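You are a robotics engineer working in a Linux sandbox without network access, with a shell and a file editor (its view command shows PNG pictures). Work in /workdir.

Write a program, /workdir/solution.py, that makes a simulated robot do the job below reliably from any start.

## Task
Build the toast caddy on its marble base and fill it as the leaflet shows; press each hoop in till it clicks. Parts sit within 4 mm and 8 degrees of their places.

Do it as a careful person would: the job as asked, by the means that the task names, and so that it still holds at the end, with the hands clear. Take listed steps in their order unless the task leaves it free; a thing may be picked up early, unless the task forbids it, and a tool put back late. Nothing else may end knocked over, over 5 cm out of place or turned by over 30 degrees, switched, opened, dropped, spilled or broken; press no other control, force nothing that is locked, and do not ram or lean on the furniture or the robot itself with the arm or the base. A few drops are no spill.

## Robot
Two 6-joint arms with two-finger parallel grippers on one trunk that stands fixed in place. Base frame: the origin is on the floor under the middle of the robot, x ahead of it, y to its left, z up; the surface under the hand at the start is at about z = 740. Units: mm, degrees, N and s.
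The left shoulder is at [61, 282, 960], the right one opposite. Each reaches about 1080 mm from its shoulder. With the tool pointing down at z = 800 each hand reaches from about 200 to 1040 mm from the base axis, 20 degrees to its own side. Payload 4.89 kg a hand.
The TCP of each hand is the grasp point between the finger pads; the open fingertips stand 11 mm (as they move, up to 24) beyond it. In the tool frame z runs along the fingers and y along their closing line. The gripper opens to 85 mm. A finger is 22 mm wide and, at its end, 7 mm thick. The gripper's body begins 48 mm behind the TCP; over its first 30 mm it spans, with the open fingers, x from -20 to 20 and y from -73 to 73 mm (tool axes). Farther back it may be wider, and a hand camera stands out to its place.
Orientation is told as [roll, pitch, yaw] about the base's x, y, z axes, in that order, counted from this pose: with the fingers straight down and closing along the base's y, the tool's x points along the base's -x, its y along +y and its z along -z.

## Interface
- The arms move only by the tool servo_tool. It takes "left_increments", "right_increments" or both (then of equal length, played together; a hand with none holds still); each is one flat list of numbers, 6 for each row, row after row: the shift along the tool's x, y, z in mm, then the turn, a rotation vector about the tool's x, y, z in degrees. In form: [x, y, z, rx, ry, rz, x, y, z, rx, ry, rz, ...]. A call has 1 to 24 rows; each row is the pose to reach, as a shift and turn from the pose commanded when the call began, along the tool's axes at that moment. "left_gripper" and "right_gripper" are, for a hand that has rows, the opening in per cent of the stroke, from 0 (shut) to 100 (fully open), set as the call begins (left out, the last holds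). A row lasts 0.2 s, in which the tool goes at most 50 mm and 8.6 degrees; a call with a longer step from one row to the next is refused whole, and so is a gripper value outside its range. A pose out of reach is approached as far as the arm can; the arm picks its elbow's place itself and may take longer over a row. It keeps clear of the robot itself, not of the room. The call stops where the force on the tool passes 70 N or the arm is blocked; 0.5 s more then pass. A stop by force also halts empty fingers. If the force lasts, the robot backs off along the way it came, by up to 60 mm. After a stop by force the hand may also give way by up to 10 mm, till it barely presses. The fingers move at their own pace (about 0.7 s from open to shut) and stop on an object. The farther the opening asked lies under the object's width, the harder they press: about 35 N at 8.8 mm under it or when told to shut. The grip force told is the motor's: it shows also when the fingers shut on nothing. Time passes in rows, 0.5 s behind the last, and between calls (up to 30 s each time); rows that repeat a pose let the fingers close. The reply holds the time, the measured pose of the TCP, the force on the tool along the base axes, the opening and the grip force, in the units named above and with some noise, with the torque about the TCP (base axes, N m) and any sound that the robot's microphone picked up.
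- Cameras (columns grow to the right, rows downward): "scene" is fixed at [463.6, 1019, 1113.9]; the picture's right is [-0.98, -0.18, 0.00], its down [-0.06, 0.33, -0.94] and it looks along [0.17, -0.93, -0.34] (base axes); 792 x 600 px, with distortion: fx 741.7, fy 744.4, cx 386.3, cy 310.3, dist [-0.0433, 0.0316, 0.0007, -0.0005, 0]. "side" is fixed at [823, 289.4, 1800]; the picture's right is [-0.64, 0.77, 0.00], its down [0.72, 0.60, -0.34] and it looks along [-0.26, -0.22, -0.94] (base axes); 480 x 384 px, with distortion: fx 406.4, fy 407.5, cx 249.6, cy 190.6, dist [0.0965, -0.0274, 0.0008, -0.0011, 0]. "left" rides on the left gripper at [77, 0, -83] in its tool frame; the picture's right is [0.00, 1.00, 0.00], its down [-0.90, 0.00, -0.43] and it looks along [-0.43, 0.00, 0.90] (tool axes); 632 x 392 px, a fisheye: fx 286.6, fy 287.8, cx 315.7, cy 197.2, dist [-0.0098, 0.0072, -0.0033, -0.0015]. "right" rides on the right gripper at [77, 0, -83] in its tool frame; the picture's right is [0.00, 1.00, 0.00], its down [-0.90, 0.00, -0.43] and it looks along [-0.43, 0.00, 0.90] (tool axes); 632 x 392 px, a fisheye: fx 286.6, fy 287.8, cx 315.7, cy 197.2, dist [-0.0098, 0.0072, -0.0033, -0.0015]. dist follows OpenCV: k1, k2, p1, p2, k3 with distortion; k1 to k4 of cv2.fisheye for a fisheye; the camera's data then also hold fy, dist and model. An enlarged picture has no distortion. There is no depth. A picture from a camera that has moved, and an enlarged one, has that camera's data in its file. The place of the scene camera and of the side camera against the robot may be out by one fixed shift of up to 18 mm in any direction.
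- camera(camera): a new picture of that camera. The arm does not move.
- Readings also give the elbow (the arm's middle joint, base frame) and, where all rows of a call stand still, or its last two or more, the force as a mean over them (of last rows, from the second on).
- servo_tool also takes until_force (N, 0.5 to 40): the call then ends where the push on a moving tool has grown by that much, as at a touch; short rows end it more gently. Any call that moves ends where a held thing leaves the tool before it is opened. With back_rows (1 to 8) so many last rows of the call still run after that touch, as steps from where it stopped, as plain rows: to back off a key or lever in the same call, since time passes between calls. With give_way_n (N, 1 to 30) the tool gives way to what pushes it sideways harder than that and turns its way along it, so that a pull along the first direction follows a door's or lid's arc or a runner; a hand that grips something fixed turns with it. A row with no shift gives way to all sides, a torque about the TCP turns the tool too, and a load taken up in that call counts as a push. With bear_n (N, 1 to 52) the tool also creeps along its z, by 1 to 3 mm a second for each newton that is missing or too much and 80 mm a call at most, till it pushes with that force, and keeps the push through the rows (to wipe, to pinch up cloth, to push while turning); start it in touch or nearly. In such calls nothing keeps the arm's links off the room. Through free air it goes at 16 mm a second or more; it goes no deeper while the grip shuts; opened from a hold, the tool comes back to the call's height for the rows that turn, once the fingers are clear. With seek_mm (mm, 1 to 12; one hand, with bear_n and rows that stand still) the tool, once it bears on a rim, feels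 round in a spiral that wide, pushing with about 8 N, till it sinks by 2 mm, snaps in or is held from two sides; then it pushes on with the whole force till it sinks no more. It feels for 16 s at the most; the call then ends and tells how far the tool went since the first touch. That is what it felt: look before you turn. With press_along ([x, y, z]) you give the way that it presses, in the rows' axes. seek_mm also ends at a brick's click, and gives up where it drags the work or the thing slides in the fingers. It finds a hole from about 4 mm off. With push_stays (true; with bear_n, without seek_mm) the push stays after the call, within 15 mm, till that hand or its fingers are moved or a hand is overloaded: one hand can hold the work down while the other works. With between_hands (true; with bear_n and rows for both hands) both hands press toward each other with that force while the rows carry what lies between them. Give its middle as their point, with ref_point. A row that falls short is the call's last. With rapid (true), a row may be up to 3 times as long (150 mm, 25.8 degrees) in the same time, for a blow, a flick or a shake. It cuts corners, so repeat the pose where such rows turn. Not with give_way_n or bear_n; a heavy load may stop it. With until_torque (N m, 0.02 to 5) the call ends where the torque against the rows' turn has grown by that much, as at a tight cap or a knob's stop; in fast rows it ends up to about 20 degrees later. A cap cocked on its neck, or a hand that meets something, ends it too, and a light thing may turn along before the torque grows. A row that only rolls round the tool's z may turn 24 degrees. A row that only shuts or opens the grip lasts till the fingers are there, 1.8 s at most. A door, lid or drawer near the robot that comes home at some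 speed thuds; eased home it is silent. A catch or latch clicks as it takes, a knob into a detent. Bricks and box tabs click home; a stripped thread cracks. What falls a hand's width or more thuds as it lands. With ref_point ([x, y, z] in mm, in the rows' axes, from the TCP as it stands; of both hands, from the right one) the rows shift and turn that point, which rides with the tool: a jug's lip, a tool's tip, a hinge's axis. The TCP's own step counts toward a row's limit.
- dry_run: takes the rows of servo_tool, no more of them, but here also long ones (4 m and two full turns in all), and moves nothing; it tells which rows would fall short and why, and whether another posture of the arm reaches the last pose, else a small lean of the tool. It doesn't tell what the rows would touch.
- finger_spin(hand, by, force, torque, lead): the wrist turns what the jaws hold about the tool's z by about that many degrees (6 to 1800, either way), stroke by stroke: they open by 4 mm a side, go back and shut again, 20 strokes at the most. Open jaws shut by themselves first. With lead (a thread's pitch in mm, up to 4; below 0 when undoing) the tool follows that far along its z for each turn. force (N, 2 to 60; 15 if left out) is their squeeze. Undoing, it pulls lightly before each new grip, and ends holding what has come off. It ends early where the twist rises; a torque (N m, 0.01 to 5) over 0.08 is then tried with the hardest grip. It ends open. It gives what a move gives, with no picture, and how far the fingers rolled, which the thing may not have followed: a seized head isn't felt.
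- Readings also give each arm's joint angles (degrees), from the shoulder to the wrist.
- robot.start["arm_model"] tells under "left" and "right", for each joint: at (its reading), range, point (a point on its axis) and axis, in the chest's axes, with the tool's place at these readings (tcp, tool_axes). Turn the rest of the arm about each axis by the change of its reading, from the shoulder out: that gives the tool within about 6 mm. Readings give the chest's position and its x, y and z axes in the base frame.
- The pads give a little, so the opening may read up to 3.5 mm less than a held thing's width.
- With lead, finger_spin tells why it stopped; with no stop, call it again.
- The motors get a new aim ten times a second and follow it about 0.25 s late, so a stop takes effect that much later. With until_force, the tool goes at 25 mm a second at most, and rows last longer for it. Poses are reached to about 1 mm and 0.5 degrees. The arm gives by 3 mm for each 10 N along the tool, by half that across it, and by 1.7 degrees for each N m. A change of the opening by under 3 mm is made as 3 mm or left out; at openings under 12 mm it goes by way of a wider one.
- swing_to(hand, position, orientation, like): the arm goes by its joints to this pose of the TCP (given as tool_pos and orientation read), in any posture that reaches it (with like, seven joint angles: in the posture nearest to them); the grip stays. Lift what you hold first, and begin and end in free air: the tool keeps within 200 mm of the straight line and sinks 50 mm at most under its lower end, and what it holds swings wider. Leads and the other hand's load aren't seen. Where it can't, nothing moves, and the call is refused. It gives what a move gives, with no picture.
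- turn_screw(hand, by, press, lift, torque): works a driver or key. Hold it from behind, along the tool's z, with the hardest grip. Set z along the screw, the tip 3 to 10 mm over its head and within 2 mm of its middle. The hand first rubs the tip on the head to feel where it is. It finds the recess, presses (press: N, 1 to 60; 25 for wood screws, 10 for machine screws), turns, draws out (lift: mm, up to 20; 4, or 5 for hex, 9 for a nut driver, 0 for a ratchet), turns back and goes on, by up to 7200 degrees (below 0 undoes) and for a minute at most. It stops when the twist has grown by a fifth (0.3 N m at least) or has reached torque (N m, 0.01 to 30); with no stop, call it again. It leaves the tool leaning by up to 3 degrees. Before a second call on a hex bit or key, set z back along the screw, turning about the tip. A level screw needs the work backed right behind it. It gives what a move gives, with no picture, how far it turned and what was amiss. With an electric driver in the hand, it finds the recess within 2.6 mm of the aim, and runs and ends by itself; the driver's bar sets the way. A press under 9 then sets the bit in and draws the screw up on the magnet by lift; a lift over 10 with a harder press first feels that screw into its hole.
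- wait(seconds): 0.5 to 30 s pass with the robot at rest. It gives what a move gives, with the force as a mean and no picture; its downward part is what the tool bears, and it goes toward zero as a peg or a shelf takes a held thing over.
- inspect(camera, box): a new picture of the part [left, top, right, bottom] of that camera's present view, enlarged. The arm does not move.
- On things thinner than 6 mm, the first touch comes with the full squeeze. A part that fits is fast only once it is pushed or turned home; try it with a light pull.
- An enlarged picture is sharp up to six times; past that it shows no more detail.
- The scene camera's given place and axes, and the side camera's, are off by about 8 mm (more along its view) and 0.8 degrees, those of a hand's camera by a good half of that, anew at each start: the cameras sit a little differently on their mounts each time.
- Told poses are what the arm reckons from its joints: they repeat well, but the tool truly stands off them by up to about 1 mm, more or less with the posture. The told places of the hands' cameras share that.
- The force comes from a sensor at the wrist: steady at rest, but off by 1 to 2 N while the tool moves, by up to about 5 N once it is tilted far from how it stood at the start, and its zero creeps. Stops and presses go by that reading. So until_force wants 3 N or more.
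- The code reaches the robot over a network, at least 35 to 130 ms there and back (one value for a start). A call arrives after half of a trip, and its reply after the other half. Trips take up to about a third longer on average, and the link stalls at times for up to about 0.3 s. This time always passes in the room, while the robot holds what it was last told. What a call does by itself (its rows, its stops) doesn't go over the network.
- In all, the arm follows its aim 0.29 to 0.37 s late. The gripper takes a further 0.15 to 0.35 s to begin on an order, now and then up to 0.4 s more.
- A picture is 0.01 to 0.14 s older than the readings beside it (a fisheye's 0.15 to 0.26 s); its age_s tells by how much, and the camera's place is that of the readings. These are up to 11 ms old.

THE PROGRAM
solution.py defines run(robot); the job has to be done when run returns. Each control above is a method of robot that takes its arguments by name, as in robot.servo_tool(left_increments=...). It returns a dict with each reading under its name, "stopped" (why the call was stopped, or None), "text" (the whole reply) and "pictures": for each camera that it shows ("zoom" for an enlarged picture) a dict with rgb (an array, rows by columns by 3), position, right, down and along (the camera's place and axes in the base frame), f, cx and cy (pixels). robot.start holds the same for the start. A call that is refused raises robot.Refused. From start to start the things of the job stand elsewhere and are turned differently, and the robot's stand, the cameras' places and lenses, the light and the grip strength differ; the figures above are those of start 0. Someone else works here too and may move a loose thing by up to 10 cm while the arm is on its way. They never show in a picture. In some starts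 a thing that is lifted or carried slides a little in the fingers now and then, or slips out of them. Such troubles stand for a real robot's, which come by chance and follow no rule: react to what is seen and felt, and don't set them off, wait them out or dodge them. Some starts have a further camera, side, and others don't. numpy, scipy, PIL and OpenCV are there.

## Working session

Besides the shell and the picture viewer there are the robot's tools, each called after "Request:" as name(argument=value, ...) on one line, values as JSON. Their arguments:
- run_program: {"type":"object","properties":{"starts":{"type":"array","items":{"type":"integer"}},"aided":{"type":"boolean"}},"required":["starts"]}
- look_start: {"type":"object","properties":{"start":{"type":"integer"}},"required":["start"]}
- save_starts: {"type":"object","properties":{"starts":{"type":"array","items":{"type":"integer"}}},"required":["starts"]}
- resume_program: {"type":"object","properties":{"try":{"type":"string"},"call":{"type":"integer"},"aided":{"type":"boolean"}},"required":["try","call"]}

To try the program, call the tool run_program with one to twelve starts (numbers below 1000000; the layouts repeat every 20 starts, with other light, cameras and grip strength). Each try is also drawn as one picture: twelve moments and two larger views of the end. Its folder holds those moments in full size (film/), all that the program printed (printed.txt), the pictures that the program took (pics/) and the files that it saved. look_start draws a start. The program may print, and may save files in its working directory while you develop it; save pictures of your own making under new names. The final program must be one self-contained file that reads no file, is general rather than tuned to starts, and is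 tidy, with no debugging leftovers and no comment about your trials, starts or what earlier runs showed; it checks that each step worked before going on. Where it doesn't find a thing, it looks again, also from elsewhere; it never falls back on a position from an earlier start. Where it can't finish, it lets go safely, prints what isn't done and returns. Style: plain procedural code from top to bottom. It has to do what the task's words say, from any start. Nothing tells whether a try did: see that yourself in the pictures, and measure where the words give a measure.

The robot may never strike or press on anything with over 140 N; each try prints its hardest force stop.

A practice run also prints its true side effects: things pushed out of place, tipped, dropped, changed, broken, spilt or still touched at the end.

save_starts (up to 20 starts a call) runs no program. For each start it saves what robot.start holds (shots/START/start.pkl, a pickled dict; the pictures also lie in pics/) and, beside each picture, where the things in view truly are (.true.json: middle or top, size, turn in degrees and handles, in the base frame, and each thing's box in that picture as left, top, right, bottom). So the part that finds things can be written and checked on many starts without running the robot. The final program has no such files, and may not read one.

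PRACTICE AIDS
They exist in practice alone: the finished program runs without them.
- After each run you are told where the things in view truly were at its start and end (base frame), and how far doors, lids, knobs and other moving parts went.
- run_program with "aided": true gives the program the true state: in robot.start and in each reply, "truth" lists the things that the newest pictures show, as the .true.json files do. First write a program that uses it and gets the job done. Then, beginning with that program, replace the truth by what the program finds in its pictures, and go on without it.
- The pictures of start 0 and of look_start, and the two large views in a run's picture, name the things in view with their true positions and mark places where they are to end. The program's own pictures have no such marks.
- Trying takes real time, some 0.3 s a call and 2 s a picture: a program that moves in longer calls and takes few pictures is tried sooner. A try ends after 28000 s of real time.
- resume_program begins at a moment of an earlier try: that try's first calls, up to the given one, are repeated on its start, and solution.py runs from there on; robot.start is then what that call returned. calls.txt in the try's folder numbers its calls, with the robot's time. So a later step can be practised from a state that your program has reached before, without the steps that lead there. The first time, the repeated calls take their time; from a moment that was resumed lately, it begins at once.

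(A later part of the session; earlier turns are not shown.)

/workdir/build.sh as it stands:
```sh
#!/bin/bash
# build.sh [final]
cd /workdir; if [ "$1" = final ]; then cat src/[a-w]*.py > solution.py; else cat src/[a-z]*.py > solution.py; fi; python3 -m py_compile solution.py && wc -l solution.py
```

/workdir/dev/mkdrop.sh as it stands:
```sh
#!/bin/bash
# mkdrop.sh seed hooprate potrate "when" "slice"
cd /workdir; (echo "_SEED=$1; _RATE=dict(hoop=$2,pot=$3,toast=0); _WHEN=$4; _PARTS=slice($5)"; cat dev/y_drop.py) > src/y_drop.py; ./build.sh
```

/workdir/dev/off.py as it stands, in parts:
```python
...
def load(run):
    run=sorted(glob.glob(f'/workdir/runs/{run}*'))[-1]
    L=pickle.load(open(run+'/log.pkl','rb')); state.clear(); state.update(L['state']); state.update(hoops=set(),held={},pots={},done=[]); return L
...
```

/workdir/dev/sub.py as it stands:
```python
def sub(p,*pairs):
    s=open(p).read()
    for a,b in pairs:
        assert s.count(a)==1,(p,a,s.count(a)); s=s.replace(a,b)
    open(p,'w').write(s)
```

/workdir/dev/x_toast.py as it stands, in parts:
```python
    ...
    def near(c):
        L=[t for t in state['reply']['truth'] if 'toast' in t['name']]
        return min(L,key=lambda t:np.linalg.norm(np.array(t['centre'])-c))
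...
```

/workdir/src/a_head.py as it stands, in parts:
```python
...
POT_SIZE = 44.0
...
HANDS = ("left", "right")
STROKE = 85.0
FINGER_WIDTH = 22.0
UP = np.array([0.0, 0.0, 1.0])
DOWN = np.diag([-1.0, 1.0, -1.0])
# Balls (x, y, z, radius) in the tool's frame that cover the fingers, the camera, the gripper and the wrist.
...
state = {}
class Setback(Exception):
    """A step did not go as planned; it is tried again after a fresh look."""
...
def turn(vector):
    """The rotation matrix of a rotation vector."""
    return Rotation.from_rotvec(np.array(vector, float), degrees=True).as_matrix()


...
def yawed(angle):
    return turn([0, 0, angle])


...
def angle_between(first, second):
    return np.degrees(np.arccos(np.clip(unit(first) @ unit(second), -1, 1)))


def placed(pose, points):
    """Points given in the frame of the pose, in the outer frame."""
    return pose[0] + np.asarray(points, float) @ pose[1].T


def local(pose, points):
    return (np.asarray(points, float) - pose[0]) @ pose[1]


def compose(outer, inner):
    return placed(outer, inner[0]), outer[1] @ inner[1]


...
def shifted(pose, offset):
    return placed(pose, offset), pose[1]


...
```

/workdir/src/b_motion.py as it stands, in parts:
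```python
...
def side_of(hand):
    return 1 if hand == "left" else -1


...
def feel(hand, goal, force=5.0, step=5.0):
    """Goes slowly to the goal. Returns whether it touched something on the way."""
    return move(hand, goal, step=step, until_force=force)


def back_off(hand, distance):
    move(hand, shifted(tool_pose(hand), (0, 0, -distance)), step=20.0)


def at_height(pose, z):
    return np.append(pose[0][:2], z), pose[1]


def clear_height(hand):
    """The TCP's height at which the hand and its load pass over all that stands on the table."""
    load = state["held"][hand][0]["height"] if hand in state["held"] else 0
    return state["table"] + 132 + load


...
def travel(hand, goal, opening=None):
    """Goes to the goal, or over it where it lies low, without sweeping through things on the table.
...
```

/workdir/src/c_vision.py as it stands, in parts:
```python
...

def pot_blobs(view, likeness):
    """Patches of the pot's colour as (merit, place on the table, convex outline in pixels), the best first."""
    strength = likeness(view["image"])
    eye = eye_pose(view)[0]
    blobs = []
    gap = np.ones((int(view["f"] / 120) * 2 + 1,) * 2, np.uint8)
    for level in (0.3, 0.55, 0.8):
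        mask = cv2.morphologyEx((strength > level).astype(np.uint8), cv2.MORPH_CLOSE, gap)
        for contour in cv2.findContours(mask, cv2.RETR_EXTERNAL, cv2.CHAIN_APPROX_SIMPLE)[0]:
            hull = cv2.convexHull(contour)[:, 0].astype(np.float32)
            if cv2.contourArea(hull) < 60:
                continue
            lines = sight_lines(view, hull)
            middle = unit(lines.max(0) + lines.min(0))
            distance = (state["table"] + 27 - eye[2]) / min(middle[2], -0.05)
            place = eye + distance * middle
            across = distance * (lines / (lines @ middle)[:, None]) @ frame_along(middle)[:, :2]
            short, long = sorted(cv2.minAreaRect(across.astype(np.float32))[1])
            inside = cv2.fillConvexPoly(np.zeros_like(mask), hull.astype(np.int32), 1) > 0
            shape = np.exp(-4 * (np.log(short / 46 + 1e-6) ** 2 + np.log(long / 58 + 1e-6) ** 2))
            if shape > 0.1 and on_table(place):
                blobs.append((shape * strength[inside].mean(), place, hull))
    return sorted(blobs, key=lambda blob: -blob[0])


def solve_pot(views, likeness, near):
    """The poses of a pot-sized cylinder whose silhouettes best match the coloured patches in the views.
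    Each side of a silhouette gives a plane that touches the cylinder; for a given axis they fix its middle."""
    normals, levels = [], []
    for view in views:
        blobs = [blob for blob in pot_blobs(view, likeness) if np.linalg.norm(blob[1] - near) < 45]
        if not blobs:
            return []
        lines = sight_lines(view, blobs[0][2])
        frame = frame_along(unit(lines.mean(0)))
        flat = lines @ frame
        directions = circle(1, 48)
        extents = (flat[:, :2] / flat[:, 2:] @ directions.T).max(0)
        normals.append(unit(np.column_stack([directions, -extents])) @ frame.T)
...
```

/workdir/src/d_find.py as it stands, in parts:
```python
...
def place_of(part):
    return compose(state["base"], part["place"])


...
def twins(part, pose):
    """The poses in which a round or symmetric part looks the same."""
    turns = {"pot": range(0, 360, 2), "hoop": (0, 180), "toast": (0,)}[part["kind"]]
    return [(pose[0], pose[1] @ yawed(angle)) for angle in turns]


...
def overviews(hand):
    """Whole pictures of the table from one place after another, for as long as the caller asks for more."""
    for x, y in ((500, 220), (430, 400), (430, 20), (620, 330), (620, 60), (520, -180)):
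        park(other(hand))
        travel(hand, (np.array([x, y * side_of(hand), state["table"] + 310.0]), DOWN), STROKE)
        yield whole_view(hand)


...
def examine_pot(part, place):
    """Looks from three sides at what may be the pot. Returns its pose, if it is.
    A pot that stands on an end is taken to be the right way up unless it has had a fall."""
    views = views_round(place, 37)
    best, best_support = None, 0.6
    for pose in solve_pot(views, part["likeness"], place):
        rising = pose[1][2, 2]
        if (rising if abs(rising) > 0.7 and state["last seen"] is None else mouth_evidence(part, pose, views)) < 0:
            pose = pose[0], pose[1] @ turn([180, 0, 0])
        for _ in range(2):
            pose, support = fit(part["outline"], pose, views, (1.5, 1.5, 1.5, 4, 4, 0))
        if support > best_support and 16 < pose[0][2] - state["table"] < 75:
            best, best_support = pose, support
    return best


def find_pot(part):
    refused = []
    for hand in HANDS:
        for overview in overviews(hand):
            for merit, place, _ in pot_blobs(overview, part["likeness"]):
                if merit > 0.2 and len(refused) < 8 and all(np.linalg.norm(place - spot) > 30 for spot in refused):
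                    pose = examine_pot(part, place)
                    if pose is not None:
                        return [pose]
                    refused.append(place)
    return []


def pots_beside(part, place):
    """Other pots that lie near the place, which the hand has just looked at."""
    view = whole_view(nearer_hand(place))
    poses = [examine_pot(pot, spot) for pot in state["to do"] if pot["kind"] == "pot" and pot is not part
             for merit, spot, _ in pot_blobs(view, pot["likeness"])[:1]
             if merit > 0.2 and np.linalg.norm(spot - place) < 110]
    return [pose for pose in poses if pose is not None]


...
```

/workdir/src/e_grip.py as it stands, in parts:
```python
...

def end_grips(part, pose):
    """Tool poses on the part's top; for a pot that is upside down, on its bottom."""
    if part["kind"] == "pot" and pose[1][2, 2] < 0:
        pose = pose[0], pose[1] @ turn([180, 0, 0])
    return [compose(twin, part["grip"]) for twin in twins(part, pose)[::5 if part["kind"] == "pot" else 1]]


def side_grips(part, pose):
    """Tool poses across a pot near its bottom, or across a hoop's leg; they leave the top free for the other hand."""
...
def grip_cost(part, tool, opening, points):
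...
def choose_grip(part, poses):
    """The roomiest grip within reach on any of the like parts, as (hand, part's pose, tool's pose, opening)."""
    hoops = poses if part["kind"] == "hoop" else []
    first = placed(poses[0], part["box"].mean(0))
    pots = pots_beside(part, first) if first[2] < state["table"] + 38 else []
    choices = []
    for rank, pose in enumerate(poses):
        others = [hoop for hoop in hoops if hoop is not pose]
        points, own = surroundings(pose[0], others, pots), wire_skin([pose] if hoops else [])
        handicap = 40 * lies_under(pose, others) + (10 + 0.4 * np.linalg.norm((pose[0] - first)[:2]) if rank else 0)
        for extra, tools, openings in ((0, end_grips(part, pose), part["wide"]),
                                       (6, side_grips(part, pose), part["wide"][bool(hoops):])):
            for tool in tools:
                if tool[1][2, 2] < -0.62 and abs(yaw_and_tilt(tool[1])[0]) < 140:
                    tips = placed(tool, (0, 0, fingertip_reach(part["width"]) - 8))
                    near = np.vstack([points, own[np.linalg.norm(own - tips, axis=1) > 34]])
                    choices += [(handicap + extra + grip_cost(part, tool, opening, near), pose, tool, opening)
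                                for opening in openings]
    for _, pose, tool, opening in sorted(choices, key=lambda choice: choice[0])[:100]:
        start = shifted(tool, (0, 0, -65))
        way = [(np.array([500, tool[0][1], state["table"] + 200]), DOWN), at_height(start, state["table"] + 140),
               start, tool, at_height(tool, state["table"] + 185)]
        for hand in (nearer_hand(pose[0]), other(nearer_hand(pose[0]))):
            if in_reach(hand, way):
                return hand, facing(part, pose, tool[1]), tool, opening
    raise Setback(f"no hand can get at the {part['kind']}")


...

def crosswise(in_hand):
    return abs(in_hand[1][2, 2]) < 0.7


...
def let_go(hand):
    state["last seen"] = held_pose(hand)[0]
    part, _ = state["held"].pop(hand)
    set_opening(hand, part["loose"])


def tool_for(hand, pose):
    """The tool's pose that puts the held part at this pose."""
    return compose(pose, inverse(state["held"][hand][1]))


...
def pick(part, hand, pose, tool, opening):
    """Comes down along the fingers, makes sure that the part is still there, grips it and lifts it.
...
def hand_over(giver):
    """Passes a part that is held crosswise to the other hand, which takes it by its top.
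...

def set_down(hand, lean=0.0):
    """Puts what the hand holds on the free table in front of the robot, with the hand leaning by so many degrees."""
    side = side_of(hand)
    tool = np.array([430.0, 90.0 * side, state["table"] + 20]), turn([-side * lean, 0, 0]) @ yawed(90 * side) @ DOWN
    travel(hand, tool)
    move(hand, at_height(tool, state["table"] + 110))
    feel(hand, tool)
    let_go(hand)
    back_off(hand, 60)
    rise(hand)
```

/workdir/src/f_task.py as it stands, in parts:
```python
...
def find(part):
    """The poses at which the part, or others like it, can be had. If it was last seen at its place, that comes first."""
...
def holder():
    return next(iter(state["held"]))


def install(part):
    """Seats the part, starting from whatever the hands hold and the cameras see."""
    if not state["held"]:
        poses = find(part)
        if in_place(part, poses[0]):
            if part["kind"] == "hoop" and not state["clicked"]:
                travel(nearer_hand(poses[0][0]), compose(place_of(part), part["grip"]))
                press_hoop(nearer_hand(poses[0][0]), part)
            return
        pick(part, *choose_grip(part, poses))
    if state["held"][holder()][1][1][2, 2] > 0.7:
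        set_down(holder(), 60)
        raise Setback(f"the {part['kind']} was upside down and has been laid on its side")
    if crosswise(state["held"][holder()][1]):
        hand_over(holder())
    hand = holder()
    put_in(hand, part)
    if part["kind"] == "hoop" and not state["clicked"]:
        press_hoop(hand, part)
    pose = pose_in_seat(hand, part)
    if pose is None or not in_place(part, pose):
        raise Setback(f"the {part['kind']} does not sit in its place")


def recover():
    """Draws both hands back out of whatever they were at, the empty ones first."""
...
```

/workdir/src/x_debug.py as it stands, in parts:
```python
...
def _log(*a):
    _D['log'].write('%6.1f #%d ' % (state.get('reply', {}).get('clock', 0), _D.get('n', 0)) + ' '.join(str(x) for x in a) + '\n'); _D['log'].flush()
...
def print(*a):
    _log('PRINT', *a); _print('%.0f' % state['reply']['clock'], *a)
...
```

View /workdir/runs/023_start4/film.png

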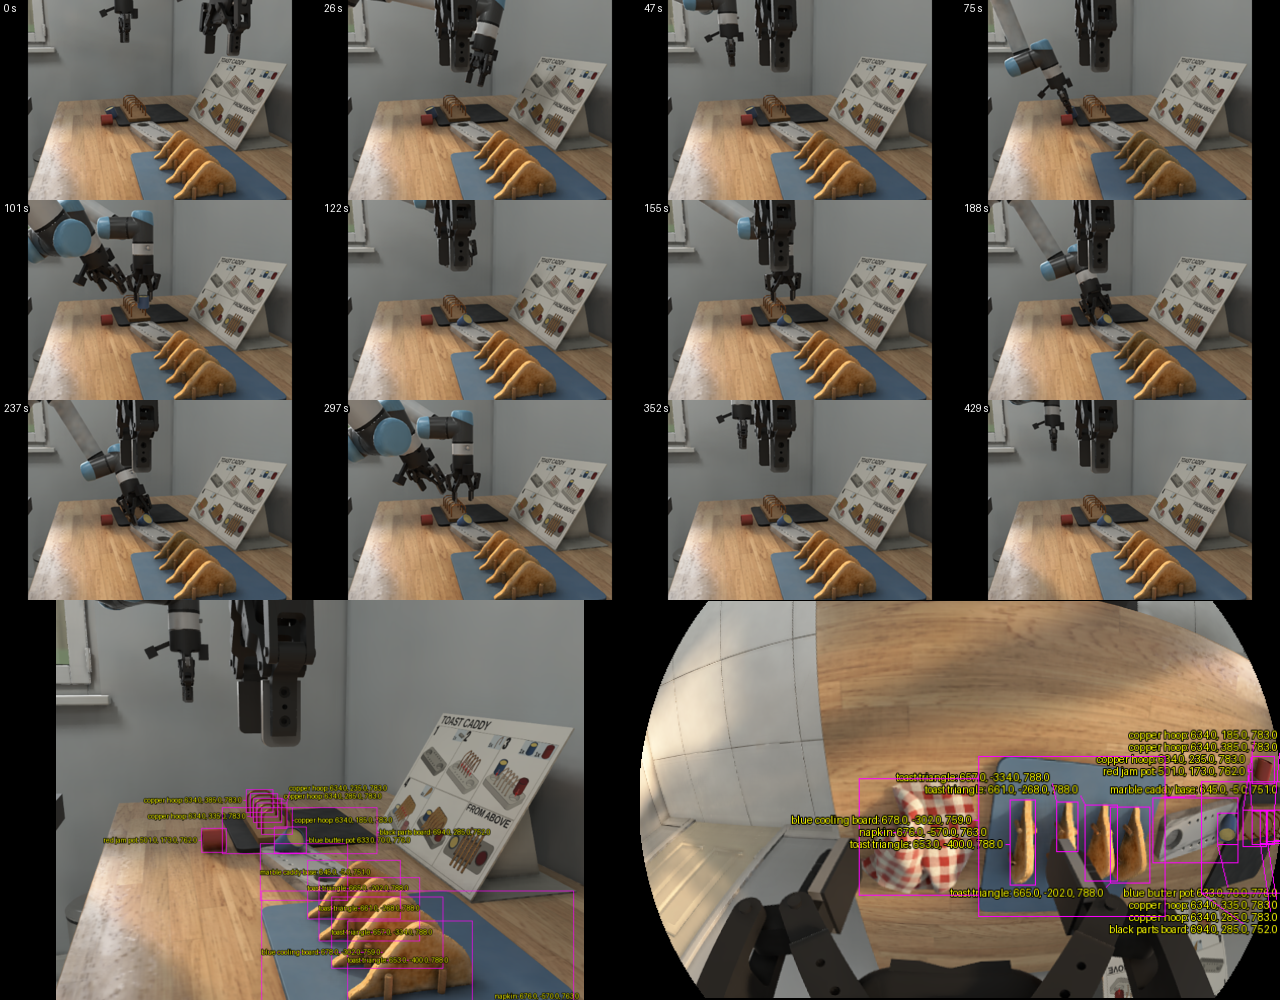

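```bash
cd /workdir && ls dev/src_old; grep -n -i "pitch\|lean" dev/src_old/*.py | head -30; ls -d runs/*start13 runs/*start33 2>/dev/null; python3 - <<'E'
import json,glob
for s in range(20):
    T={}
    for f in glob.glob(f'/workdir/shots/{s}/pics/*.true.json'):
        for t in json.load(open(f))['things']: T[t['name']]=t
    print(s,[(k.split()[0],t['centre'],t.get('yaw'),t.get('tilt')) for k,t in T.items() if 'pot' in k or 'marble' in k])
E
```

```text
a_head.py
b_motion.py
c_vision.py
d_find.py
e_task.py
x_debug.py
dev/src_old/a_head.py:21:STAND_PITCH = 50.0
dev/src_old/a_head.py:22:HOOP_PITCH = 24.0
dev/src_old/a_head.py:38:TOAST_PITCH = 66.0
dev/src_old/c_vision.py:186:    y = (slot - 2) * HOOP_PITCH
dev/src_old/c_vision.py:458:              (dots, holes, 0.6), (dots, holes[:-2] + [0, HOOP_PITCH / 2], -0.4)]
dev/src_old/d_find.py:17:                  place=at(0, (slot - 2) * HOOP_PITCH, -HOLE_DEPTH), grip=gripped(0, HOOP_HEIGHT, 15, WIRE),
dev/src_old/d_find.py:28:                   place=at(0, (1.5 - gap) * HOOP_PITCH, 0),
dev/src_old/d_find.py:161:                guess = shifted(stand, (0, slot * STAND_PITCH, -STAND_SIZE[2]))
dev/src_old/d_find.py:170:        guesses = [shifted(rack, (-19, slot * TOAST_PITCH, 0)) for slot in (1.5, 0.5, -0.5, -1.5)]
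dev/src_old/e_task.py:8:    clouds += [placed(shifted(state["base"], (0, (slot - 2) * HOOP_PITCH, -HOLE_DEPTH)), hoop_line())
dev/src_old/e_task.py:94:    The hands lean towards each other, so that neither has to lie level."""
runs/015_start13
runs/021_start13
runs/023_start13
0 [('marble', [670.0, 97.0, 751.0], -4.0, 0), ('red', [499.0, 416.0, 762.0], -93.0, 90), ('blue', [599.0, 571.0, 762.0], -144.0, 0)]
1 [('marble', [654.0, -17.0, 751.0], 2.0, 0), ('red', [776.0, 102.0, 762.0], 2.0, 90), ('blue', [775.0, 313.0, 772.0], 8.0, 0)]
2 [('marble', [586.0, -71.0, 751.0], 2.0, 0), ('red', [539.0, 416.0, 767.0], -171.0, 19), ('blue', [687.0, 360.0, 772.0], 22.0, 0)]
3 [('marble', [568.0, 26.0, 751.0], 0.0, 0), ('red', [675.0, 174.0, 767.0], -171.0, 16), ('blue', [640.0, 258.0, 772.0], 98.0, 0)]
4 [('marble', [645.0, -5.0, 751.0], 11.0, 0), ('red', [501.0, 173.0, 762.0], 91.0, 90), ('blue', [529.0, 255.0, 768.0], 83.0, 22)]
5 [('marble', [648.0, -54.0, 751.0], -2.0, 0), ('red', [533.0, -30.0, 762.0], 81.0, 0), ('blue', [603.0, 404.0, 767.0], 153.0, 18)]
6 [('marble', [644.0, -2.0, 751.0], 7.0, 0), ('red', [697.0, 245.0, 772.0], 61.0, 0), ('blue', [705.0, 413.0, 772.0], 85.0, 0)]
7 [('marble', [675.0, 37.0, 751.0], 8.0, 0), ('red', [720.0, 389.0, 772.0], 104.0, 0), ('blue', [600.0, 519.0, 762.0], -23.0, 0)]
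8 [('marble', [578.0, 147.0, 751.0], -8.0, 0), ('red', [465.0, 259.0, 762.0], -28.0, 0), ('blue', [463.0, 535.0, 772.0], 177.0, 0)]
9 [('marble', [598.0, 51.0, 751.0], -18.0, 0), ('red', [759.0, 23.0, 762.0], 3.0, 0), ('blue', [446.0, 405.0, 762.0], -95.0, 90)]
10 [('marble', [718.0, 133.0, 751.0], -6.0, 0), ('red', [607.0, 172.0, 762.0], -102.0, 0), ('blue', [866.0, 533.0, 772.0], -25.0, 0)]
11 [('marble', [694.0, 59.0, 751.0], 15.0, 0), ('red', [555.0, 106.0, 762.0], -89.0, 0), ('blue', [775.0, 452.0, 772.0], -146.0, 0)]
12 [('marble', [569.0, -71.0, 751.0], 5.0, 0), ('red', [631.0, 96.0, 772.0], -161.0, 0), ('blue', [451.0, 26.0, 762.0], 129.0, 0)]
13 [('marble', [697.0, 94.0, 751.0], -34.0, 0), ('red', [853.0, 375.0, 768.0], -51.0, 21), ('blue', [769.0, 391.0, 772.0], 87.0, 0)]
14 [('marble', [744.0, 38.0, 751.0], 4.0, 0), ('red', [795.0, 456.0, 772.0], -157.0, 0), ('blue', [805.0, 240.0, 772.0], -145.0, 0)]
15 [('marble', [704.0, 95.0, 751.0], -6.0, 0), ('red', [567.0, 354.0, 768.0], 168.0, 21), ('blue', [851.0, 145.0, 762.0], -79.0, 0)]
16 [('marble', [648.0, 95.0, 751.0], 4.0, 0), ('red', [665.0, 581.0, 767.0], 67.0, 19), ('blue', [744.0, 506.0, 772.0], 43.0, 0)]
17 [('marble', [615.0, 51.0, 751.0], -2.0, 0), ('red', [729.0, 424.0, 772.0], 32.0, 0), ('blue', [715.0, 149.0, 762.0], 5.0, 90)]
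18 [('marble', [625.0, 76.0, 751.0], -3.0, 0), ('red', [650.0, 543.0, 767.0], -86.0, 17), ('blue', [736.0, 150.0, 762.0], -88.0, 0)]
19 [('marble', [573.0, -63.0, 751.0], 9.0, 0), ('red', [685.0, -159.0, 762.0], 77.0, 0), ('blue', [716.0, 261.0, 772.0], 38.0, 0)]
```

```bash
cd /workdir && cat runs/015_start13/printed.txt; grep -n "pick\b\|> pick\|pick pot" runs/015_start13/log.txt | cut -c1-200 | sed -n 1,40p | grep -i "pot"; grep -A14 "> pick \['left', 'jam\|> pick \['jam\|> pick.*jam" runs/015_start13/log.txt | cut -c1-220 | head -30; sed -n 1,93p dev/src_old/e_task.py
```

```text
260 butter pot: the pot is not where it was
224: 253.4 #159 > pick ['left', 'butter pot']
228: 260.4 #163 FIT76 pick pot_outline [52] sup 0.05 [769.4, 391.2, 772.4] [0.1, -0.3, 0.0] delta [-0.3, 0.3, 0.0] [-0.2, -0.0, 0.0] ERR [-24.6, 59.2, 0.4] true yaw 88.0 tilt 0
242: 274.8 #172 > pick ['left', 'butter pot']
246: 281.5 #176 FIT80 pick pot_outline [57] sup 1.00 [794.4, 332.8, 772.7] [0.2, -0.8, 0.0] delta [-0.5, 0.2, -0.2] [-0.0, -0.2, 0.0] ERR [0.4, 0.8, 0.7] true yaw 88.0 tilt 0
278: 328.9 #200 > pick ['left', 'jam pot']
282: 335.8 #204 FIT91 pick pot_outline [67] sup 0.91 [853.3, 375.8, 767.8] [0.3, 19.7, 0.1] delta [-0.2, 0.2, -0.1] [-0.4, -0.4, -0.1] ERR [0.3, 0.8, -0.2] true yaw -51.0 tilt 20
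 328.9 #200 > pick ['left', 'jam pot']
 330.4 #201   servo left 4 {'left_gripper': 77.6} [881.4, 374.7, 873.2] [0.5, 19.2, -0.1] F [-0.7, 1.3, -0.3] w 65.9 0.0   clock: 330.4 left_tool_pos: [881.4, 374.7, 873.2] left_orientation: [0.5, 19.2, -0.1] left_wrist_
 332.0 #202   servo left 4 {} [882.6, 375.4, 852.5] [0.8, 19.8, 0.1] F [-0.5, 1.3, -0.1] w 65.9 0.2   
 335.8 #203   servo left 15 {'until_force': 5.0} [863.1, 374.6, 791.4] [0.7, 20.4, 0.0] F [-0.4, 1.4, -0.3] w 65.9 0.1   
 335.8 #204 FIT91 pick pot_outline [67] sup 0.91 [853.3, 375.8, 767.8] [0.3, 19.7, 0.1] delta [-0.2, 0.2, -0.1] [-0.4, -0.4, -0.1] ERR [0.3, 0.8, -0.2] true yaw -51.0 tilt 20
 338.1 #205   servo left 1 {'left_gripper': 0.0} [863.2, 374.5, 791.5] [0.7, 20.3, 0.0] F [-0.1, 1.3, -0.4] w 43.5 27.6   
 340.6 #206   servo left 9 {'until_force': 12} [863.0, 374.6, 822.7] [0.7, 20.3, 0.0] F [-0.1, 1.1, -1.2] w 43.5 27.4   
 340.6 #206 > put_in ['left', 'jam pot']
 342.6 #207   servo left 6 {} [862.6, 374.5, 906.0] [0.7, 20.4, 0.0] F [-0.2, 1.0, -1.4] w 43.5 27.3   
 345.9 #208   servo left 13 {} [652.6, 25.8, 906.0] [0.2, 1.0, 55.8] F [-0.3, 0.8, -1.3] w 43.5 27.8   
 345.9 #209 FIT92 refit_base base_outline [68] sup 0.81 [697.0, 94.0, 761.9] [0.0, -0.0, -34.3] delta [0.2, 0.1, 0.0] [-0.0, 0.0, 0.1] ERR [0.0, -0.0, -0.1] true yaw -34.0 tilt 0
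 349.6 #210   servo right 14 {'right_gripper': 100.0} [505.0, -44.3, 926.9] [-0.1, -32.7, 24.8] F [0.5, 1.1, 0.0] w 85.3 0.1   
 349.6 #210 > line_up ['left', 'jam pot', 23.0]
 354.3 #211   servo left 20 {'until_force': 5.0} [652.4, 25.8, 816.6] [0.2, 1.0, 55.7] F [-0.6, 0.3, -1.1] w 43.5 27.9   
 354.3 #212 FIT93 refit_base base_outline [69] sup 0.86 [697.2, 93.9, 761.9] [0.0, -0.0, -34.4] delta [0.1, -0.0, 0.0] [-0.0, -0.0, -0.1] ERR [0.2, -0.1, -0.1] true yaw -34.0 tilt 0


# ---------------------------------------------------------------- taking parts

def obstacles(part):
    """Points on what stands near the pots."""
    clouds = [placed(state["base"], flat_grid((-48, -113), (49, 114), 0, 4.0)).reshape(-1, 3)]
    clouds += [placed(shifted(state["base"], (0, (slot - 2) * HOOP_PITCH, -HOLE_DEPTH)), hoop_line())
               for slot in state["hoops"]]
    if "stand" in state:
        clouds.append(placed(state["stand"], flat_grid((-45, -130), (46, 131), 0, 4.0)).reshape(-1, 3))
    if "rack" in state:
        clouds += [placed(state["rack"], flat_grid((-90, -120), (55, 121), z, 5.0)).reshape(-1, 3) for z in (28, 76)]
    ball = POT_SIZE * 0.6 * unit(np.random.default_rng(0).normal(size=(300, 3)))
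    clouds += [pose[0] + ball for name, pose in state["pots"].items() if name != part["name"]]
    return np.vstack(clouds)


def clearance(tool, opening, points):
    """How near the open hand comes to the points on its way down to this pose."""
    points = local(tool, points)
    points[:, 1] = abs(points[:, 1])
    tip = fingertip_reach(POT_SIZE)
    boxes = [((-11, 20, -500), (11, opening / 2 + 13, tip)), ((-20, 20, -500), (20, 73, tip - 38)),
             ((-45, 0, -500), (105, 45, -55))]
    return min(np.linalg.norm(points - np.clip(points, low, high), axis=1).min() for low, high in boxes)


def pot_grip(part, pose):
    """The tool's pose for taking the pot: along its axis if it stands, across it near the bottom if it lies."""
    axis = pose[1][:, 2]
    if axis[2] > 0.7:
        tools = [compose((pose[0], frame_along(axis) @ yawed(yaw)), part["grip"]) for yaw in range(-90, 91, 10)]
    else:
        up = unit(UP - axis * axis[2])
        position = pose[0] - 12 * axis + (fingertip_reach(POT_SIZE) - 10) * up
        tools = [(position, np.column_stack([x, np.cross(-up, x), -up])) for x in (axis, -axis)]
        tools = [tool for tool in tools if abs(yaw_and_tilt(tool[1])[0]) < 115]
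    points = obstacles(part)
    return max(tools, key=lambda tool: min(clearance(tool, part["wide"], points), 15)
               - 0.02 * abs(yaw_and_tilt(tool[1])[0]))


def close_on(hand, part, pose):
    """Toast is gripped in a single stroke to just under its thickness; a further small step would crush it."""
    in_hand = compose(inverse(tool_pose(hand)), pose)
    set_opening(hand, part["tight"])
    if abs(opening_of(hand) - part["width"]) > 3.5:
        raise Setback(f"the fingers did not close on the {part['kind']}")
    state["held"][hand] = part, in_hand


def pick(hand, part, pose, tool):
    """Comes down along the fingers, makes sure that the part is still there, grips it and lifts it."""
    travel(hand, shifted(tool, (0, 0, -65)), part["wide"])
    settle(hand, shifted(tool, (0, 0, -65)), 3.0)
    if feel(hand, tool):
        raise Setback("the hand met something on its way down")
    outline = above(hoop_outline, STAND_SIZE[2] + 2) if part["kind"] == "hoop" else part["outline"]
    found, support = fit(outline, pose, [look(hand, placed(pose, part["box"]))], (1, 1, 0.1, 1, 0.3, 1))
    if support < 0.45 or np.linalg.norm(found[0] - pose[0]) > 4:
        raise Setback(f"the {part['kind']} is not where it was")
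    aside = local(tool_pose(hand), placed(found, local(pose, placed(tool, (0, 0, 12)))))[1]
    if abs(aside) > 1.2:
        move(hand, shifted(tool_pose(hand), (0, aside, 0)))
    close_on(hand, part, found)
    if feel(hand, moved_by(hand, 32 * UP), 12):
        raise Setback(f"the {part['kind']} does not come free")


def tool_for(hand, pose):
    """The tool's pose that puts the held part at this pose."""
    return compose(pose, inverse(state["held"][hand][1]))


def let_go(hand):
    part, _ = state["held"].pop(hand)
    set_opening(hand, part["loose"])


def axes_from(x, z):
    return np.column_stack([x, np.cross(z, x), z])


def facing(part, pose, tool_rotation):
    """Of the poses in which a round or symmetric part looks the same, the one that best suits the tool's rotation."""
    turns = {"pot": range(0, 360, 2), "hoop": (0, 180), "toast": (0,)}[part["kind"]]
    return pose[0], max((pose[1] @ yawed(angle) for angle in turns),
                        key=lambda rotation: np.trace(tool_rotation.T @ rotation @ DOWN))


def hand_over(giver):
    """Passes a part that is held crosswise to the other hand, which takes it by its top.
```

```bash
cd /workdir && python3 - <<'E'
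exec(open('dev/sub.py').read())
sub('src/e_grip.py',
('''def end_grips(part, pose):
    """Tool poses on the part's top; for a pot that is upside down, on its bottom."""
    if part["kind"] == "pot" and pose[1][2, 2] < 0:
        pose = pose[0], pose[1] @ turn([180, 0, 0])
    return [compose(twin, part["grip"]) for twin in twins(part, pose)[::5 if part["kind"] == "pot" else 1]]
''','''def end_grips(part, pose, pitches):
    """Tool poses on the part's top, or on the bottom of a pot that is upside down. A pot may be taken aslant."""
    if part["kind"] != "pot":
        return [compose(twin, part["grip"]) for twin in twins(part, pose) if 0 in pitches]
    if pose[1][2, 2] < 0:
        pose = pose[0], pose[1] @ turn([180, 0, 0])
    pivot = (POT_SIZE / 2 - 9) * UP
    grips = [compose((pivot, turn([0, pitch, 0])), (part["grip"][0] - pivot, DOWN)) for pitch in pitches]
    return [compose(twin, grip) for twin in twins(part, pose)[::6] for grip in grips]
'''),
('''        for extra, tools, openings in ((0, end_grips(part, pose), part["wide"]),
                                       (6, side_grips(part, pose), part["wide"][bool(hoops):])):
''','''        for extra, tools, openings in ((0, end_grips(part, pose, [0]), part["wide"]),
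                                       (2, end_grips(part, pose, [-8, 8]), part["wide"]),
                                       (6, side_grips(part, pose), part["wide"][bool(hoops):]),
                                       (11, end_grips(part, pose, [-45, -25, 25, 45]), part["wide"])):
'''),
('''                    choices += [(handicap + extra + grip_cost(part, tool, opening, near), pose, tool, opening)
                                for opening in openings]
    for _, pose, tool, opening in sorted(choices, key=lambda choice: choice[0])[:100]:
        start = shifted(tool, (0, 0, -65))
        way = [(np.array([500, tool[0][1], state["table"] + 200]), DOWN), at_height(start, state["table"] + 140),
               start, tool, at_height(tool, state["table"] + 185)]
''','''                    cost, opening = min((grip_cost(part, tool, opening, near), opening) for opening in openings)
                    choices.append((handicap + extra + cost, pose, tool, opening))
    for _, pose, tool, opening in sorted(choices, key=lambda choice: choice[0])[:120]:
        start, high = shifted(tool, (0, 0, -65)), state["table"] + HEADROOM + 4
        way = [(np.array([500, tool[0][1], high + 60]), DOWN), at_height(start, high),
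               start, tool, at_height(tool, high + part["height"])]
'''),
('''def crosswise(in_hand):
    return abs(in_hand[1][2, 2]) < 0.7
''','''def slant(in_hand):
    """The angle between a held part's axis and the fingers; it is zero for a part that hangs by its top."""
    return angle_between(in_hand[1][:, 2], -UP)


def crosswise(in_hand):
    return 60 < slant(in_hand) < 120
'''),
('''def set_down(hand, lean=0.0):
    """Puts what the hand holds on the free table in front of the robot, with the hand leaning by so many degrees."""
    side = side_of(hand)
    tool = np.array([430.0, 90.0 * side, state["table"] + 20]), turn([-side * lean, 0, 0]) @ yawed(90 * side) @ DOWN
    travel(hand, tool)
''','''def set_down(hand):
    """Puts what the hand holds on the free table in front of the robot, as upright as the hand can lean.
    A pot that is upside down comes to lie on its side."""
    side, in_hand = side_of(hand), state["held"][hand][1]
    lean = -slant(in_hand) if in_hand[1][0, 2] < 0 and slant(in_hand) < 60 else min(slant(in_hand), 60)
    tool = np.array([390.0, 60.0 * side, state["table"] + 20]), turn([-side * lean, 0, 0]) @ yawed(90 * side) @ DOWN
    travel(hand, tool)
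'''))
sub('src/b_motion.py',('''    """The TCP's height at which the hand and its load pass over all that stands on the table."""
    load = state["held"][hand][0]["height"] if hand in state["held"] else 0
    return state["table"] + 132 + load''','''    """The TCP's height at which the hand and its load pass over all that stands on the table."""
    load = state["held"][hand][0]["height"] if hand in state["held"] else 0
    return state["table"] + HEADROOM + load'''))
sub('src/a_head.py',('FINGER_WIDTH = 22.0\n','FINGER_WIDTH = 22.0\nHEADROOM = 132.0\n'))
sub('src/f_task.py',('''    if state["held"][holder()][1][1][2, 2] > 0.7:
        set_down(holder(), 60)
        raise Setback(f"the {part['kind']} was upside down and has been laid on its side")
    if crosswise(state["held"][holder()][1]):
        hand_over(holder())
''','''    _, in_hand = state["held"][holder()]
    if crosswise(in_hand):
        hand_over(holder())
    elif part["kind"] == "pot" and slant(in_hand) > 15:
        set_down(holder())
        raise Setback("the pot has been set down for a better grip")
'''))
sub('src/c_vision.py',
('''def pot_blobs(view, likeness):
    """Patches of the pot's colour as (merit, place on the table, convex outline in pixels), the best first."""''',
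'''def pot_blobs(view, likeness, z):
    """Patches of the pot's colour as (merit, place at the height z, convex outline in pixels), the best first."""'''),
('distance = (state["table"] + 27 - eye[2]) / min(middle[2], -0.05)','distance = (z - eye[2]) / min(middle[2], -0.05)'),
('for blob in pot_blobs(view, likeness) if','for blob in pot_blobs(view, likeness, near[2]) if'))
sub('src/d_find.py',
('16 < pose[0][2] - state["table"] < 75:','pose[0][2] > state["table"] + 16 and abs(pose[0][2] - place[2]) < 45:'),
('''def find_pot(part):
    refused = []
    for hand in HANDS:
        for overview in overviews(hand):
            for merit, place, _ in pot_blobs(overview, part["likeness"]):
                if merit > 0.2 and len(refused) < 8 and all(np.linalg.norm(place - spot) > 30 for spot in refused):
                    pose = examine_pot(part, place)
                    if pose is not None:
                        return [pose]
                    refused.append(place)
    return []
''','''def pot_guesses(part, view):
    """Places where the view may show the pot: on the table and the boards, or caught on the seated hoops."""
    low, high = ([place for merit, place, _ in pot_blobs(view, part["likeness"], state["table"] + height) if merit > 0.2]
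                 for height in (27, 90))
    return low + [place for place in high if np.all(abs(local(state["base"], place)[:2]) < (45, 105))]


def find_pot(part):
    refused = []
    for hand in HANDS:
        for overview in overviews(hand):
            for place in pot_guesses(part, overview):
                if len(refused) < 8 and all(np.linalg.norm(place - spot) > 30 for spot in refused):
                    pose = examine_pot(part, place)
                    if pose is not None:
                        return [pose]
                    refused.append(place)
    return []
'''),
('''             for merit, spot, _ in pot_blobs(view, pot["likeness"])[:1]
             if merit > 0.2 and np.linalg.norm(spot - place) < 110]''','''             for spot in pot_guesses(pot, view)[:1] if np.linalg.norm(spot - place) < 110]'''))
E
grep -n "pot_blobs" dev/*.py | head; dev/mkdrop.sh 3 0 0.95 "[0,1,2,2,3,4]" "5,7"
```

```text
dev/t4.py:6:        B=sorted(sum([pot_blobs(v,l) for v in V],[]),key=lambda b:-b[0]); c=np.array(g(n)['centre'])
1809 solution.py
```

Request:
run_program(starts=[4,13,1,17], aided=true)

```text
start 4: the program ran to its end; ended at 200 s after 102 calls; force stops 0; side effects: none; picture: runs/024_start4/film.png
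truly, at the start (base frame, mm): marble caddy base middle [645.0, -5.0, 751.0], turned 11.0 degrees; red jam pot middle [501.0, 173.0, 762.0], turned 91.0 degrees; blue butter pot middle [529.0, 255.0, 768.0], turned 83.0 degrees; toast triangle middle [665.0, -202.0, 788.0], turned -3.0 degrees; toast triangle middle [661.0, -268.0, 788.0], turned -3.0 degrees; toast triangle middle [657.0, -334.0, 788.0], turned -3.0 degrees; toast triangle middle [653.0, -400.0, 788.0], turned -3.0 degrees; copper hoop middle [634.0, 385.0, 783.0], turned 0.0 degrees; copper hoop middle [634.0, 335.0, 783.0], turned 0.0 degrees; copper hoop middle [634.0, 285.0, 783.0], turned 0.0 degrees; copper hoop middle [634.0, 235.0, 783.0], turned 0.0 degrees; copper hoop middle [634.0, 185.0, 783.0], turned 0.0 degrees; blue cooling board middle [678.0, -302.0, 759.0], turned -93.0 degrees; black parts board middle [694.0, 285.0, 752.0], turned -90.0 degrees; napkin middle [676.0, -570.0, 763.0], its own corners [[683.0, -585.0, 741.0], [739.0, -651.0, 745.0], [752.0, -579.0, 771.0], [557.0, -483.0, 743.0]], 23% lying open
truly, at the end (base frame, mm): marble caddy base middle [645.0, -5.0, 751.0], turned 11.0 degrees; red jam pot middle [661.0, -85.0, 768.0], turned -180.0 degrees; blue butter pot middle [630.0, 76.0, 768.0], turned -3.0 degrees; toast triangle middle [665.0, -202.0, 788.0], turned -3.0 degrees; toast triangle middle [661.0, -268.0, 788.0], turned -3.0 degrees; toast triangle middle [657.0, -334.0, 788.0], turned -3.0 degrees; toast triangle middle [653.0, -400.0, 788.0], turned -3.0 degrees; copper hoop middle [634.0, 385.0, 783.0], turned 0.0 degrees; copper hoop middle [634.0, 335.0, 783.0], turned 0.0 degrees; copper hoop middle [634.0, 285.0, 783.0], turned 0.0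 degrees; copper hoop middle [634.0, 235.0, 783.0], turned 0.0 degrees; copper hoop middle [634.0, 185.0, 783.0], turned 0.0 degrees; napkin middle [676.0, -570.0, 763.0], its own corners [[683.0, -585.0, 741.0], [739.0, -651.0, 745.0], [752.0, -579.0, 771.0], [557.0, -483.0, 743.0]], 23% lying open; blue cooling board middle [678.0, -302.0, 759.0], turned -93.0 degrees; black parts board middle [694.0, 285.0, 752.0], turned -90.0 degrees
98 butter pot: the pot slipped out of the fingers
200 The caddy is built and filled.

start 13: the program ran to its end; ended at 194 s after 101 calls; force stops 0; side effects: none; picture: runs/024_start13/film.png
truly, at the start (base frame, mm): marble caddy base middle [697.0, 94.0, 751.0], turned -34.0 degrees; red jam pot middle [853.0, 375.0, 768.0], turned -51.0 degrees; blue butter pot middle [769.0, 391.0, 772.0], turned 87.0 degrees; toast triangle middle [653.0, -103.0, 788.0], turned -1.0 degrees; toast triangle middle [652.0, -169.0, 788.0], turned -1.0 degrees; toast triangle middle [651.0, -235.0, 788.0], turned -1.0 degrees; toast triangle middle [651.0, -301.0, 788.0], turned -1.0 degrees; copper hoop middle [626.0, 485.0, 783.0], turned 0.0 degrees; copper hoop middle [627.0, 435.0, 783.0], turned 0.0 degrees; copper hoop middle [627.0, 385.0, 783.0], turned 0.0 degrees; copper hoop middle [627.0, 335.0, 783.0], turned 0.0 degrees; copper hoop middle [627.0, 285.0, 783.0], turned 0.0 degrees; black parts board middle [687.0, 385.0, 752.0], turned -90.0 degrees; blue cooling board middle [671.0, -202.0, 759.0], turned -91.0 degrees; leaflet middle [964.0, 113.0, 873.0], turned -91.0 degrees; napkin middle [676.0, -470.0, 763.0], its own corners [[683.0, -485.0, 741.0], [739.0, -551.0, 745.0], [752.0, -479.0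, 771.0], [557.0, -383.0, 743.0]], 23% lying open
truly, at the end (base frame, mm): marble caddy base middle [697.0, 94.0, 751.0], turned -34.0 degrees; red jam pot middle [651.0, 25.0, 768.0], turned 21.0 degrees; blue butter pot middle [742.0, 163.0, 768.0], turned -34.0 degrees; toast triangle middle [653.0, -103.0, 788.0], turned -1.0 degrees; toast triangle middle [652.0, -169.0, 788.0], turned -1.0 degrees; toast triangle middle [651.0, -235.0, 788.0], turned -1.0 degrees; toast triangle middle [651.0, -301.0, 788.0], turned -1.0 degrees; copper hoop middle [626.0, 485.0, 783.0], turned 0.0 degrees; copper hoop middle [627.0, 435.0, 783.0], turned 0.0 degrees; copper hoop middle [627.0, 385.0, 783.0], turned 0.0 degrees; copper hoop middle [627.0, 335.0, 783.0], turned 0.0 degrees; copper hoop middle [627.0, 285.0, 783.0], turned 0.0 degrees; napkin middle [676.0, -470.0, 763.0], its own corners [[683.0, -485.0, 741.0], [739.0, -551.0, 745.0], [752.0, -479.0, 771.0], [557.0, -383.0, 743.0]], 23% lying open; black parts board middle [687.0, 385.0, 752.0], turned -90.0 degrees
101 butter pot: the pot slipped out of the fingers
171 jam pot: the pot slipped out of the fingers
194 The caddy is built and filled.

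start 1: the program ran to its end; ended at 278 s after 147 calls; force stops 0; side effects: none; picture: runs/024_start1/film.png
truly, at the start (base frame, mm): marble caddy base middle [654.0, -17.0, 751.0], turned 2.0 degrees; red jam pot middle [776.0, 102.0, 762.0], turned 2.0 degrees; blue butter pot middle [775.0, 313.0, 772.0], turned 8.0 degrees; toast triangle middle [674.0, -207.0, 788.0], turned 0.0 degrees; toast triangle middle [674.0, -273.0, 788.0], turned 0.0 degrees; toast triangle middle [674.0, -339.0, 788.0], turned 0.0 degrees; toast triangle middle [674.0, -405.0, 788.0], turned 0.0 degrees; copper hoop middle [623.0, 396.0, 783.0], turned 1.0 degrees; copper hoop middle [625.0, 346.0, 783.0], turned 1.0 degrees; copper hoop middle [626.0, 296.0, 783.0], turned 1.0 degrees; copper hoop middle [627.0, 246.0, 783.0], turned 1.0 degrees; copper hoop middle [628.0, 196.0, 783.0], turned 1.0 degrees; black parts board middle [686.0, 297.0, 752.0], turned -89.0 degrees; blue cooling board middle [693.0, -306.0, 759.0], turned -90.0 degrees; napkin middle [676.0, -570.0, 763.0], its own corners [[683.0, -585.0, 741.0], [739.0, -651.0, 745.0], [752.0, -579.0, 771.0], [557.0, -483.0, 743.0]], 23% lying open; leaflet middle [954.0, -4.0, 873.0], turned -90.0 degrees
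truly, at the end (base frame, mm): marble caddy base middle [654.0, -17.0, 751.0], turned 2.0 degrees; red jam pot middle [657.0, -99.0, 768.0], turned -60.0 degrees; blue butter pot middle [650.0, 67.0, 768.0], turned -128.0 degrees; toast triangle middle [674.0, -207.0, 788.0], turned 0.0 degrees; toast triangle middle [674.0, -273.0, 788.0], turned 0.0 degrees; toast triangle middle [674.0, -339.0, 788.0], turned 0.0 degrees; toast triangle middle [674.0, -405.0, 788.0], turned 0.0 degrees; copper hoop middle [623.0, 396.0, 783.0], turned 1.0 degrees; copper hoop middle [625.0, 346.0, 783.0], turned 1.0 degrees; copper hoop middle [626.0, 296.0, 783.0], turned 1.0 degrees; copper hoop middle [627.0, 246.0, 783.0], turned 1.0 degrees; copper hoop middle [628.0, 196.0, 783.0], turned 1.0 degrees; napkin middle [676.0, -570.0, 763.0], its own corners [[683.0, -585.0, 741.0], [739.0, -651.0, 745.0], [752.0, -579.0, 771.0], [557.0, -483.0, 743.0]], 23% lying open; black parts board middle [686.0, 297.0, 752.0], turned -89.0 degrees; blue cooling board middle [693.0, -306.0, 759.0], turned -90.0 degrees
83 butter pot: dropped
190 jam pot: the pot slipped out of the fingers
278 The caddy is built and filled.

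start 17: the program ran to its end; ended at 212 s after 118 calls; force stops 0; side effects: none; picture: runs/024_start17/film.png
truly, at the start (base frame, mm): marble caddy base middle [615.0, 51.0, 751.0], turned -2.0 degrees; red jam pot middle [729.0, 424.0, 772.0], turned 32.0 degrees; blue butter pot middle [715.0, 149.0, 762.0], turned 5.0 degrees; toast triangle middle [605.0, -153.0, 788.0], turned 1.0 degrees; toast triangle middle [607.0, -219.0, 788.0], turned 1.0 degrees; toast triangle middle [608.0, -285.0, 788.0], turned 1.0 degrees; toast triangle middle [610.0, -351.0, 788.0], turned 1.0 degrees; copper hoop middle [584.0, 435.0, 783.0], turned 0.0 degrees; copper hoop middle [584.0, 385.0, 783.0], turned 0.0 degrees; copper hoop middle [584.0, 335.0, 783.0], turned 0.0 degrees; copper hoop middle [584.0, 285.0, 783.0], turned 0.0 degrees; copper hoop middle [584.0, 235.0, 783.0], turned 0.0 degrees; blue cooling board middle [626.0, -252.0, 759.0], turned -89.0 degrees; black parts board middle [644.0, 335.0, 752.0], turned -90.0 degrees; napkin middle [627.0, -520.0, 763.0], its own corners [[633.0, -535.0, 741.0], [690.0, -601.0, 745.0], [702.0, -529.0, 771.0], [507.0, -433.0, 743.0]], 23% lying open
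truly, at the end (base frame, mm): marble caddy base middle [615.0, 51.0, 751.0], turned -2.0 degrees; red jam pot middle [613.0, -32.0, 768.0], turned 115.0 degrees; blue butter pot middle [618.0, 134.0, 768.0], turned -118.0 degrees; toast triangle middle [605.0, -153.0, 788.0], turned 1.0 degrees; toast triangle middle [607.0, -219.0, 788.0], turned 1.0 degrees; toast triangle middle [608.0, -285.0, 788.0], turned 1.0 degrees; toast triangle middle [610.0, -351.0, 788.0], turned 1.0 degrees; copper hoop middle [584.0, 435.0, 783.0], turned 0.0 degrees; copper hoop middle [584.0, 385.0, 783.0], turned 0.0 degrees; copper hoop middle [584.0, 335.0, 783.0], turned 0.0 degrees; copper hoop middle [584.0, 285.0, 783.0], turned 0.0 degrees; copper hoop middle [584.0, 235.0, 783.0], turned 0.0 degrees; napkin middle [627.0, -520.0, 763.0], its own corners [[633.0, -535.0, 741.0], [690.0, -601.0, 745.0], [702.0, -529.0, 771.0], [507.0, -433.0, 743.0]], 23% lying open; black parts board middle [644.0, 335.0, 752.0], turned -90.0 degrees; blue cooling board middle [626.0, -252.0, 759.0], turned -89.0 degrees
149 jam pot: the pot slipped out of the fingers
212 The caddy is built and filled.
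```

```bash
cd /workdir && rm src/y_drop.py && cat > dev/y_scen.py <<'E'
# DEBUG: scenarios by layout (base x,y)
_SC = {}
def _layout():
    b = state['base'][0]
    return min(_LAY, key=lambda k: np.hypot(*(b[:2] - _LAY[k])))
_LAY = {0:(670,97),1:(654,-17),2:(586,-71),3:(568,26),4:(645,-5),5:(648,-54),6:(644,-2),7:(675,37),8:(578,147),9:(598,51),10:(718,133),11:(694,59),12:(569,-71),13:(697,94),14:(744,38),15:(704,95),16:(648,95),17:(615,51),18:(625,76),19:(573,-63)}
_end0, _side0, _install0 = end_grips, side_grips, install
def end_grips(part, pose, pitches):
    f = _SC.get('force')
    if f is None: return _end0(part, pose, pitches)
    return _end0(part, pose, [f]) if f != 'side' and 45 in pitches else []
def side_grips(part, pose):
    f = _SC.get('force')
    if f is None: return _side0(part, pose)
    return [t for t in _side0(part, pose) if t[1][:, 0] @ pose[1][:, 2] < 0] if f == 'side' else []
def _stage(part, what):
    _SC['force'] = what if not isinstance(what, str) else {'flip': 'side'}.get(what)
    try: pick(part, *choose_grip(part, find(part)))
    finally: _SC['force'] = None
    if not isinstance(what, str): return
    if what == 'flip': set_down(holder()); return
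    if crosswise(state['held'][holder()][1]): hand_over(holder())
    hand = holder(); P = place_of(part); s = np.sign(part['place'][0][1])
    if what == 'top': pose = placed(state['base'], (3, 10 * s, 50.5 + 22 + 3)), P[1]
    if what == 'toplie': pose = placed(state['base'], (-6, 12 * s, 50.5 + 32)), turn([0, -58, 0]) @ yawed(180) @ yawed(180)
    if what == 'well': pose = placed(state['base'], (0, (83 + 3) * s, 25)), turn([0, -40, 0])
    if what == 'well2': pose = placed(state['base'], (-8, (83 + 3) * s, 27)), P[1]
    if what in ('toplie', 'well'):
        pose = pose[0], pose[1] @ yawed(180) if False else turn([0, -50 if what == 'toplie' else -35, 0]) @ yawed(90 * side_of(hand))
    travel(hand, tool_for(hand, pose)); feel(hand, tool_for(hand, pose)); let_go(hand); back_off(hand, 50); recover()
def install(part):
    if part['kind'] == 'pot' and (part['name'], ) not in _SC:
        what = _PLAN[_layout()][part['name'] == 'jam pot']
        if what is not None:
            _stage(part, what); _log('STAGED', what)
        _SC[(part['name'],)] = 1
    _install0(part)
_parts0 = make_parts
def make_parts(): return _parts0()[_PARTS]
_run3 = run
def run(robot):
    _SC.clear(); _run3(robot)
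E
cat > dev/mkscen.sh <<'E'
#!/bin/bash
cd /workdir; (echo "_PLAN=$1; _PARTS=slice($2)"; cat dev/y_scen.py) > src/y_scen.py; ./build.sh
E
chmod +x dev/mkscen.sh; dev/mkscen.sh "{0:(45,'flip'),9:('flip',-45),12:(-25,25),7:('well','well2')}" "5,7"
```

```text
1821 solution.py
```

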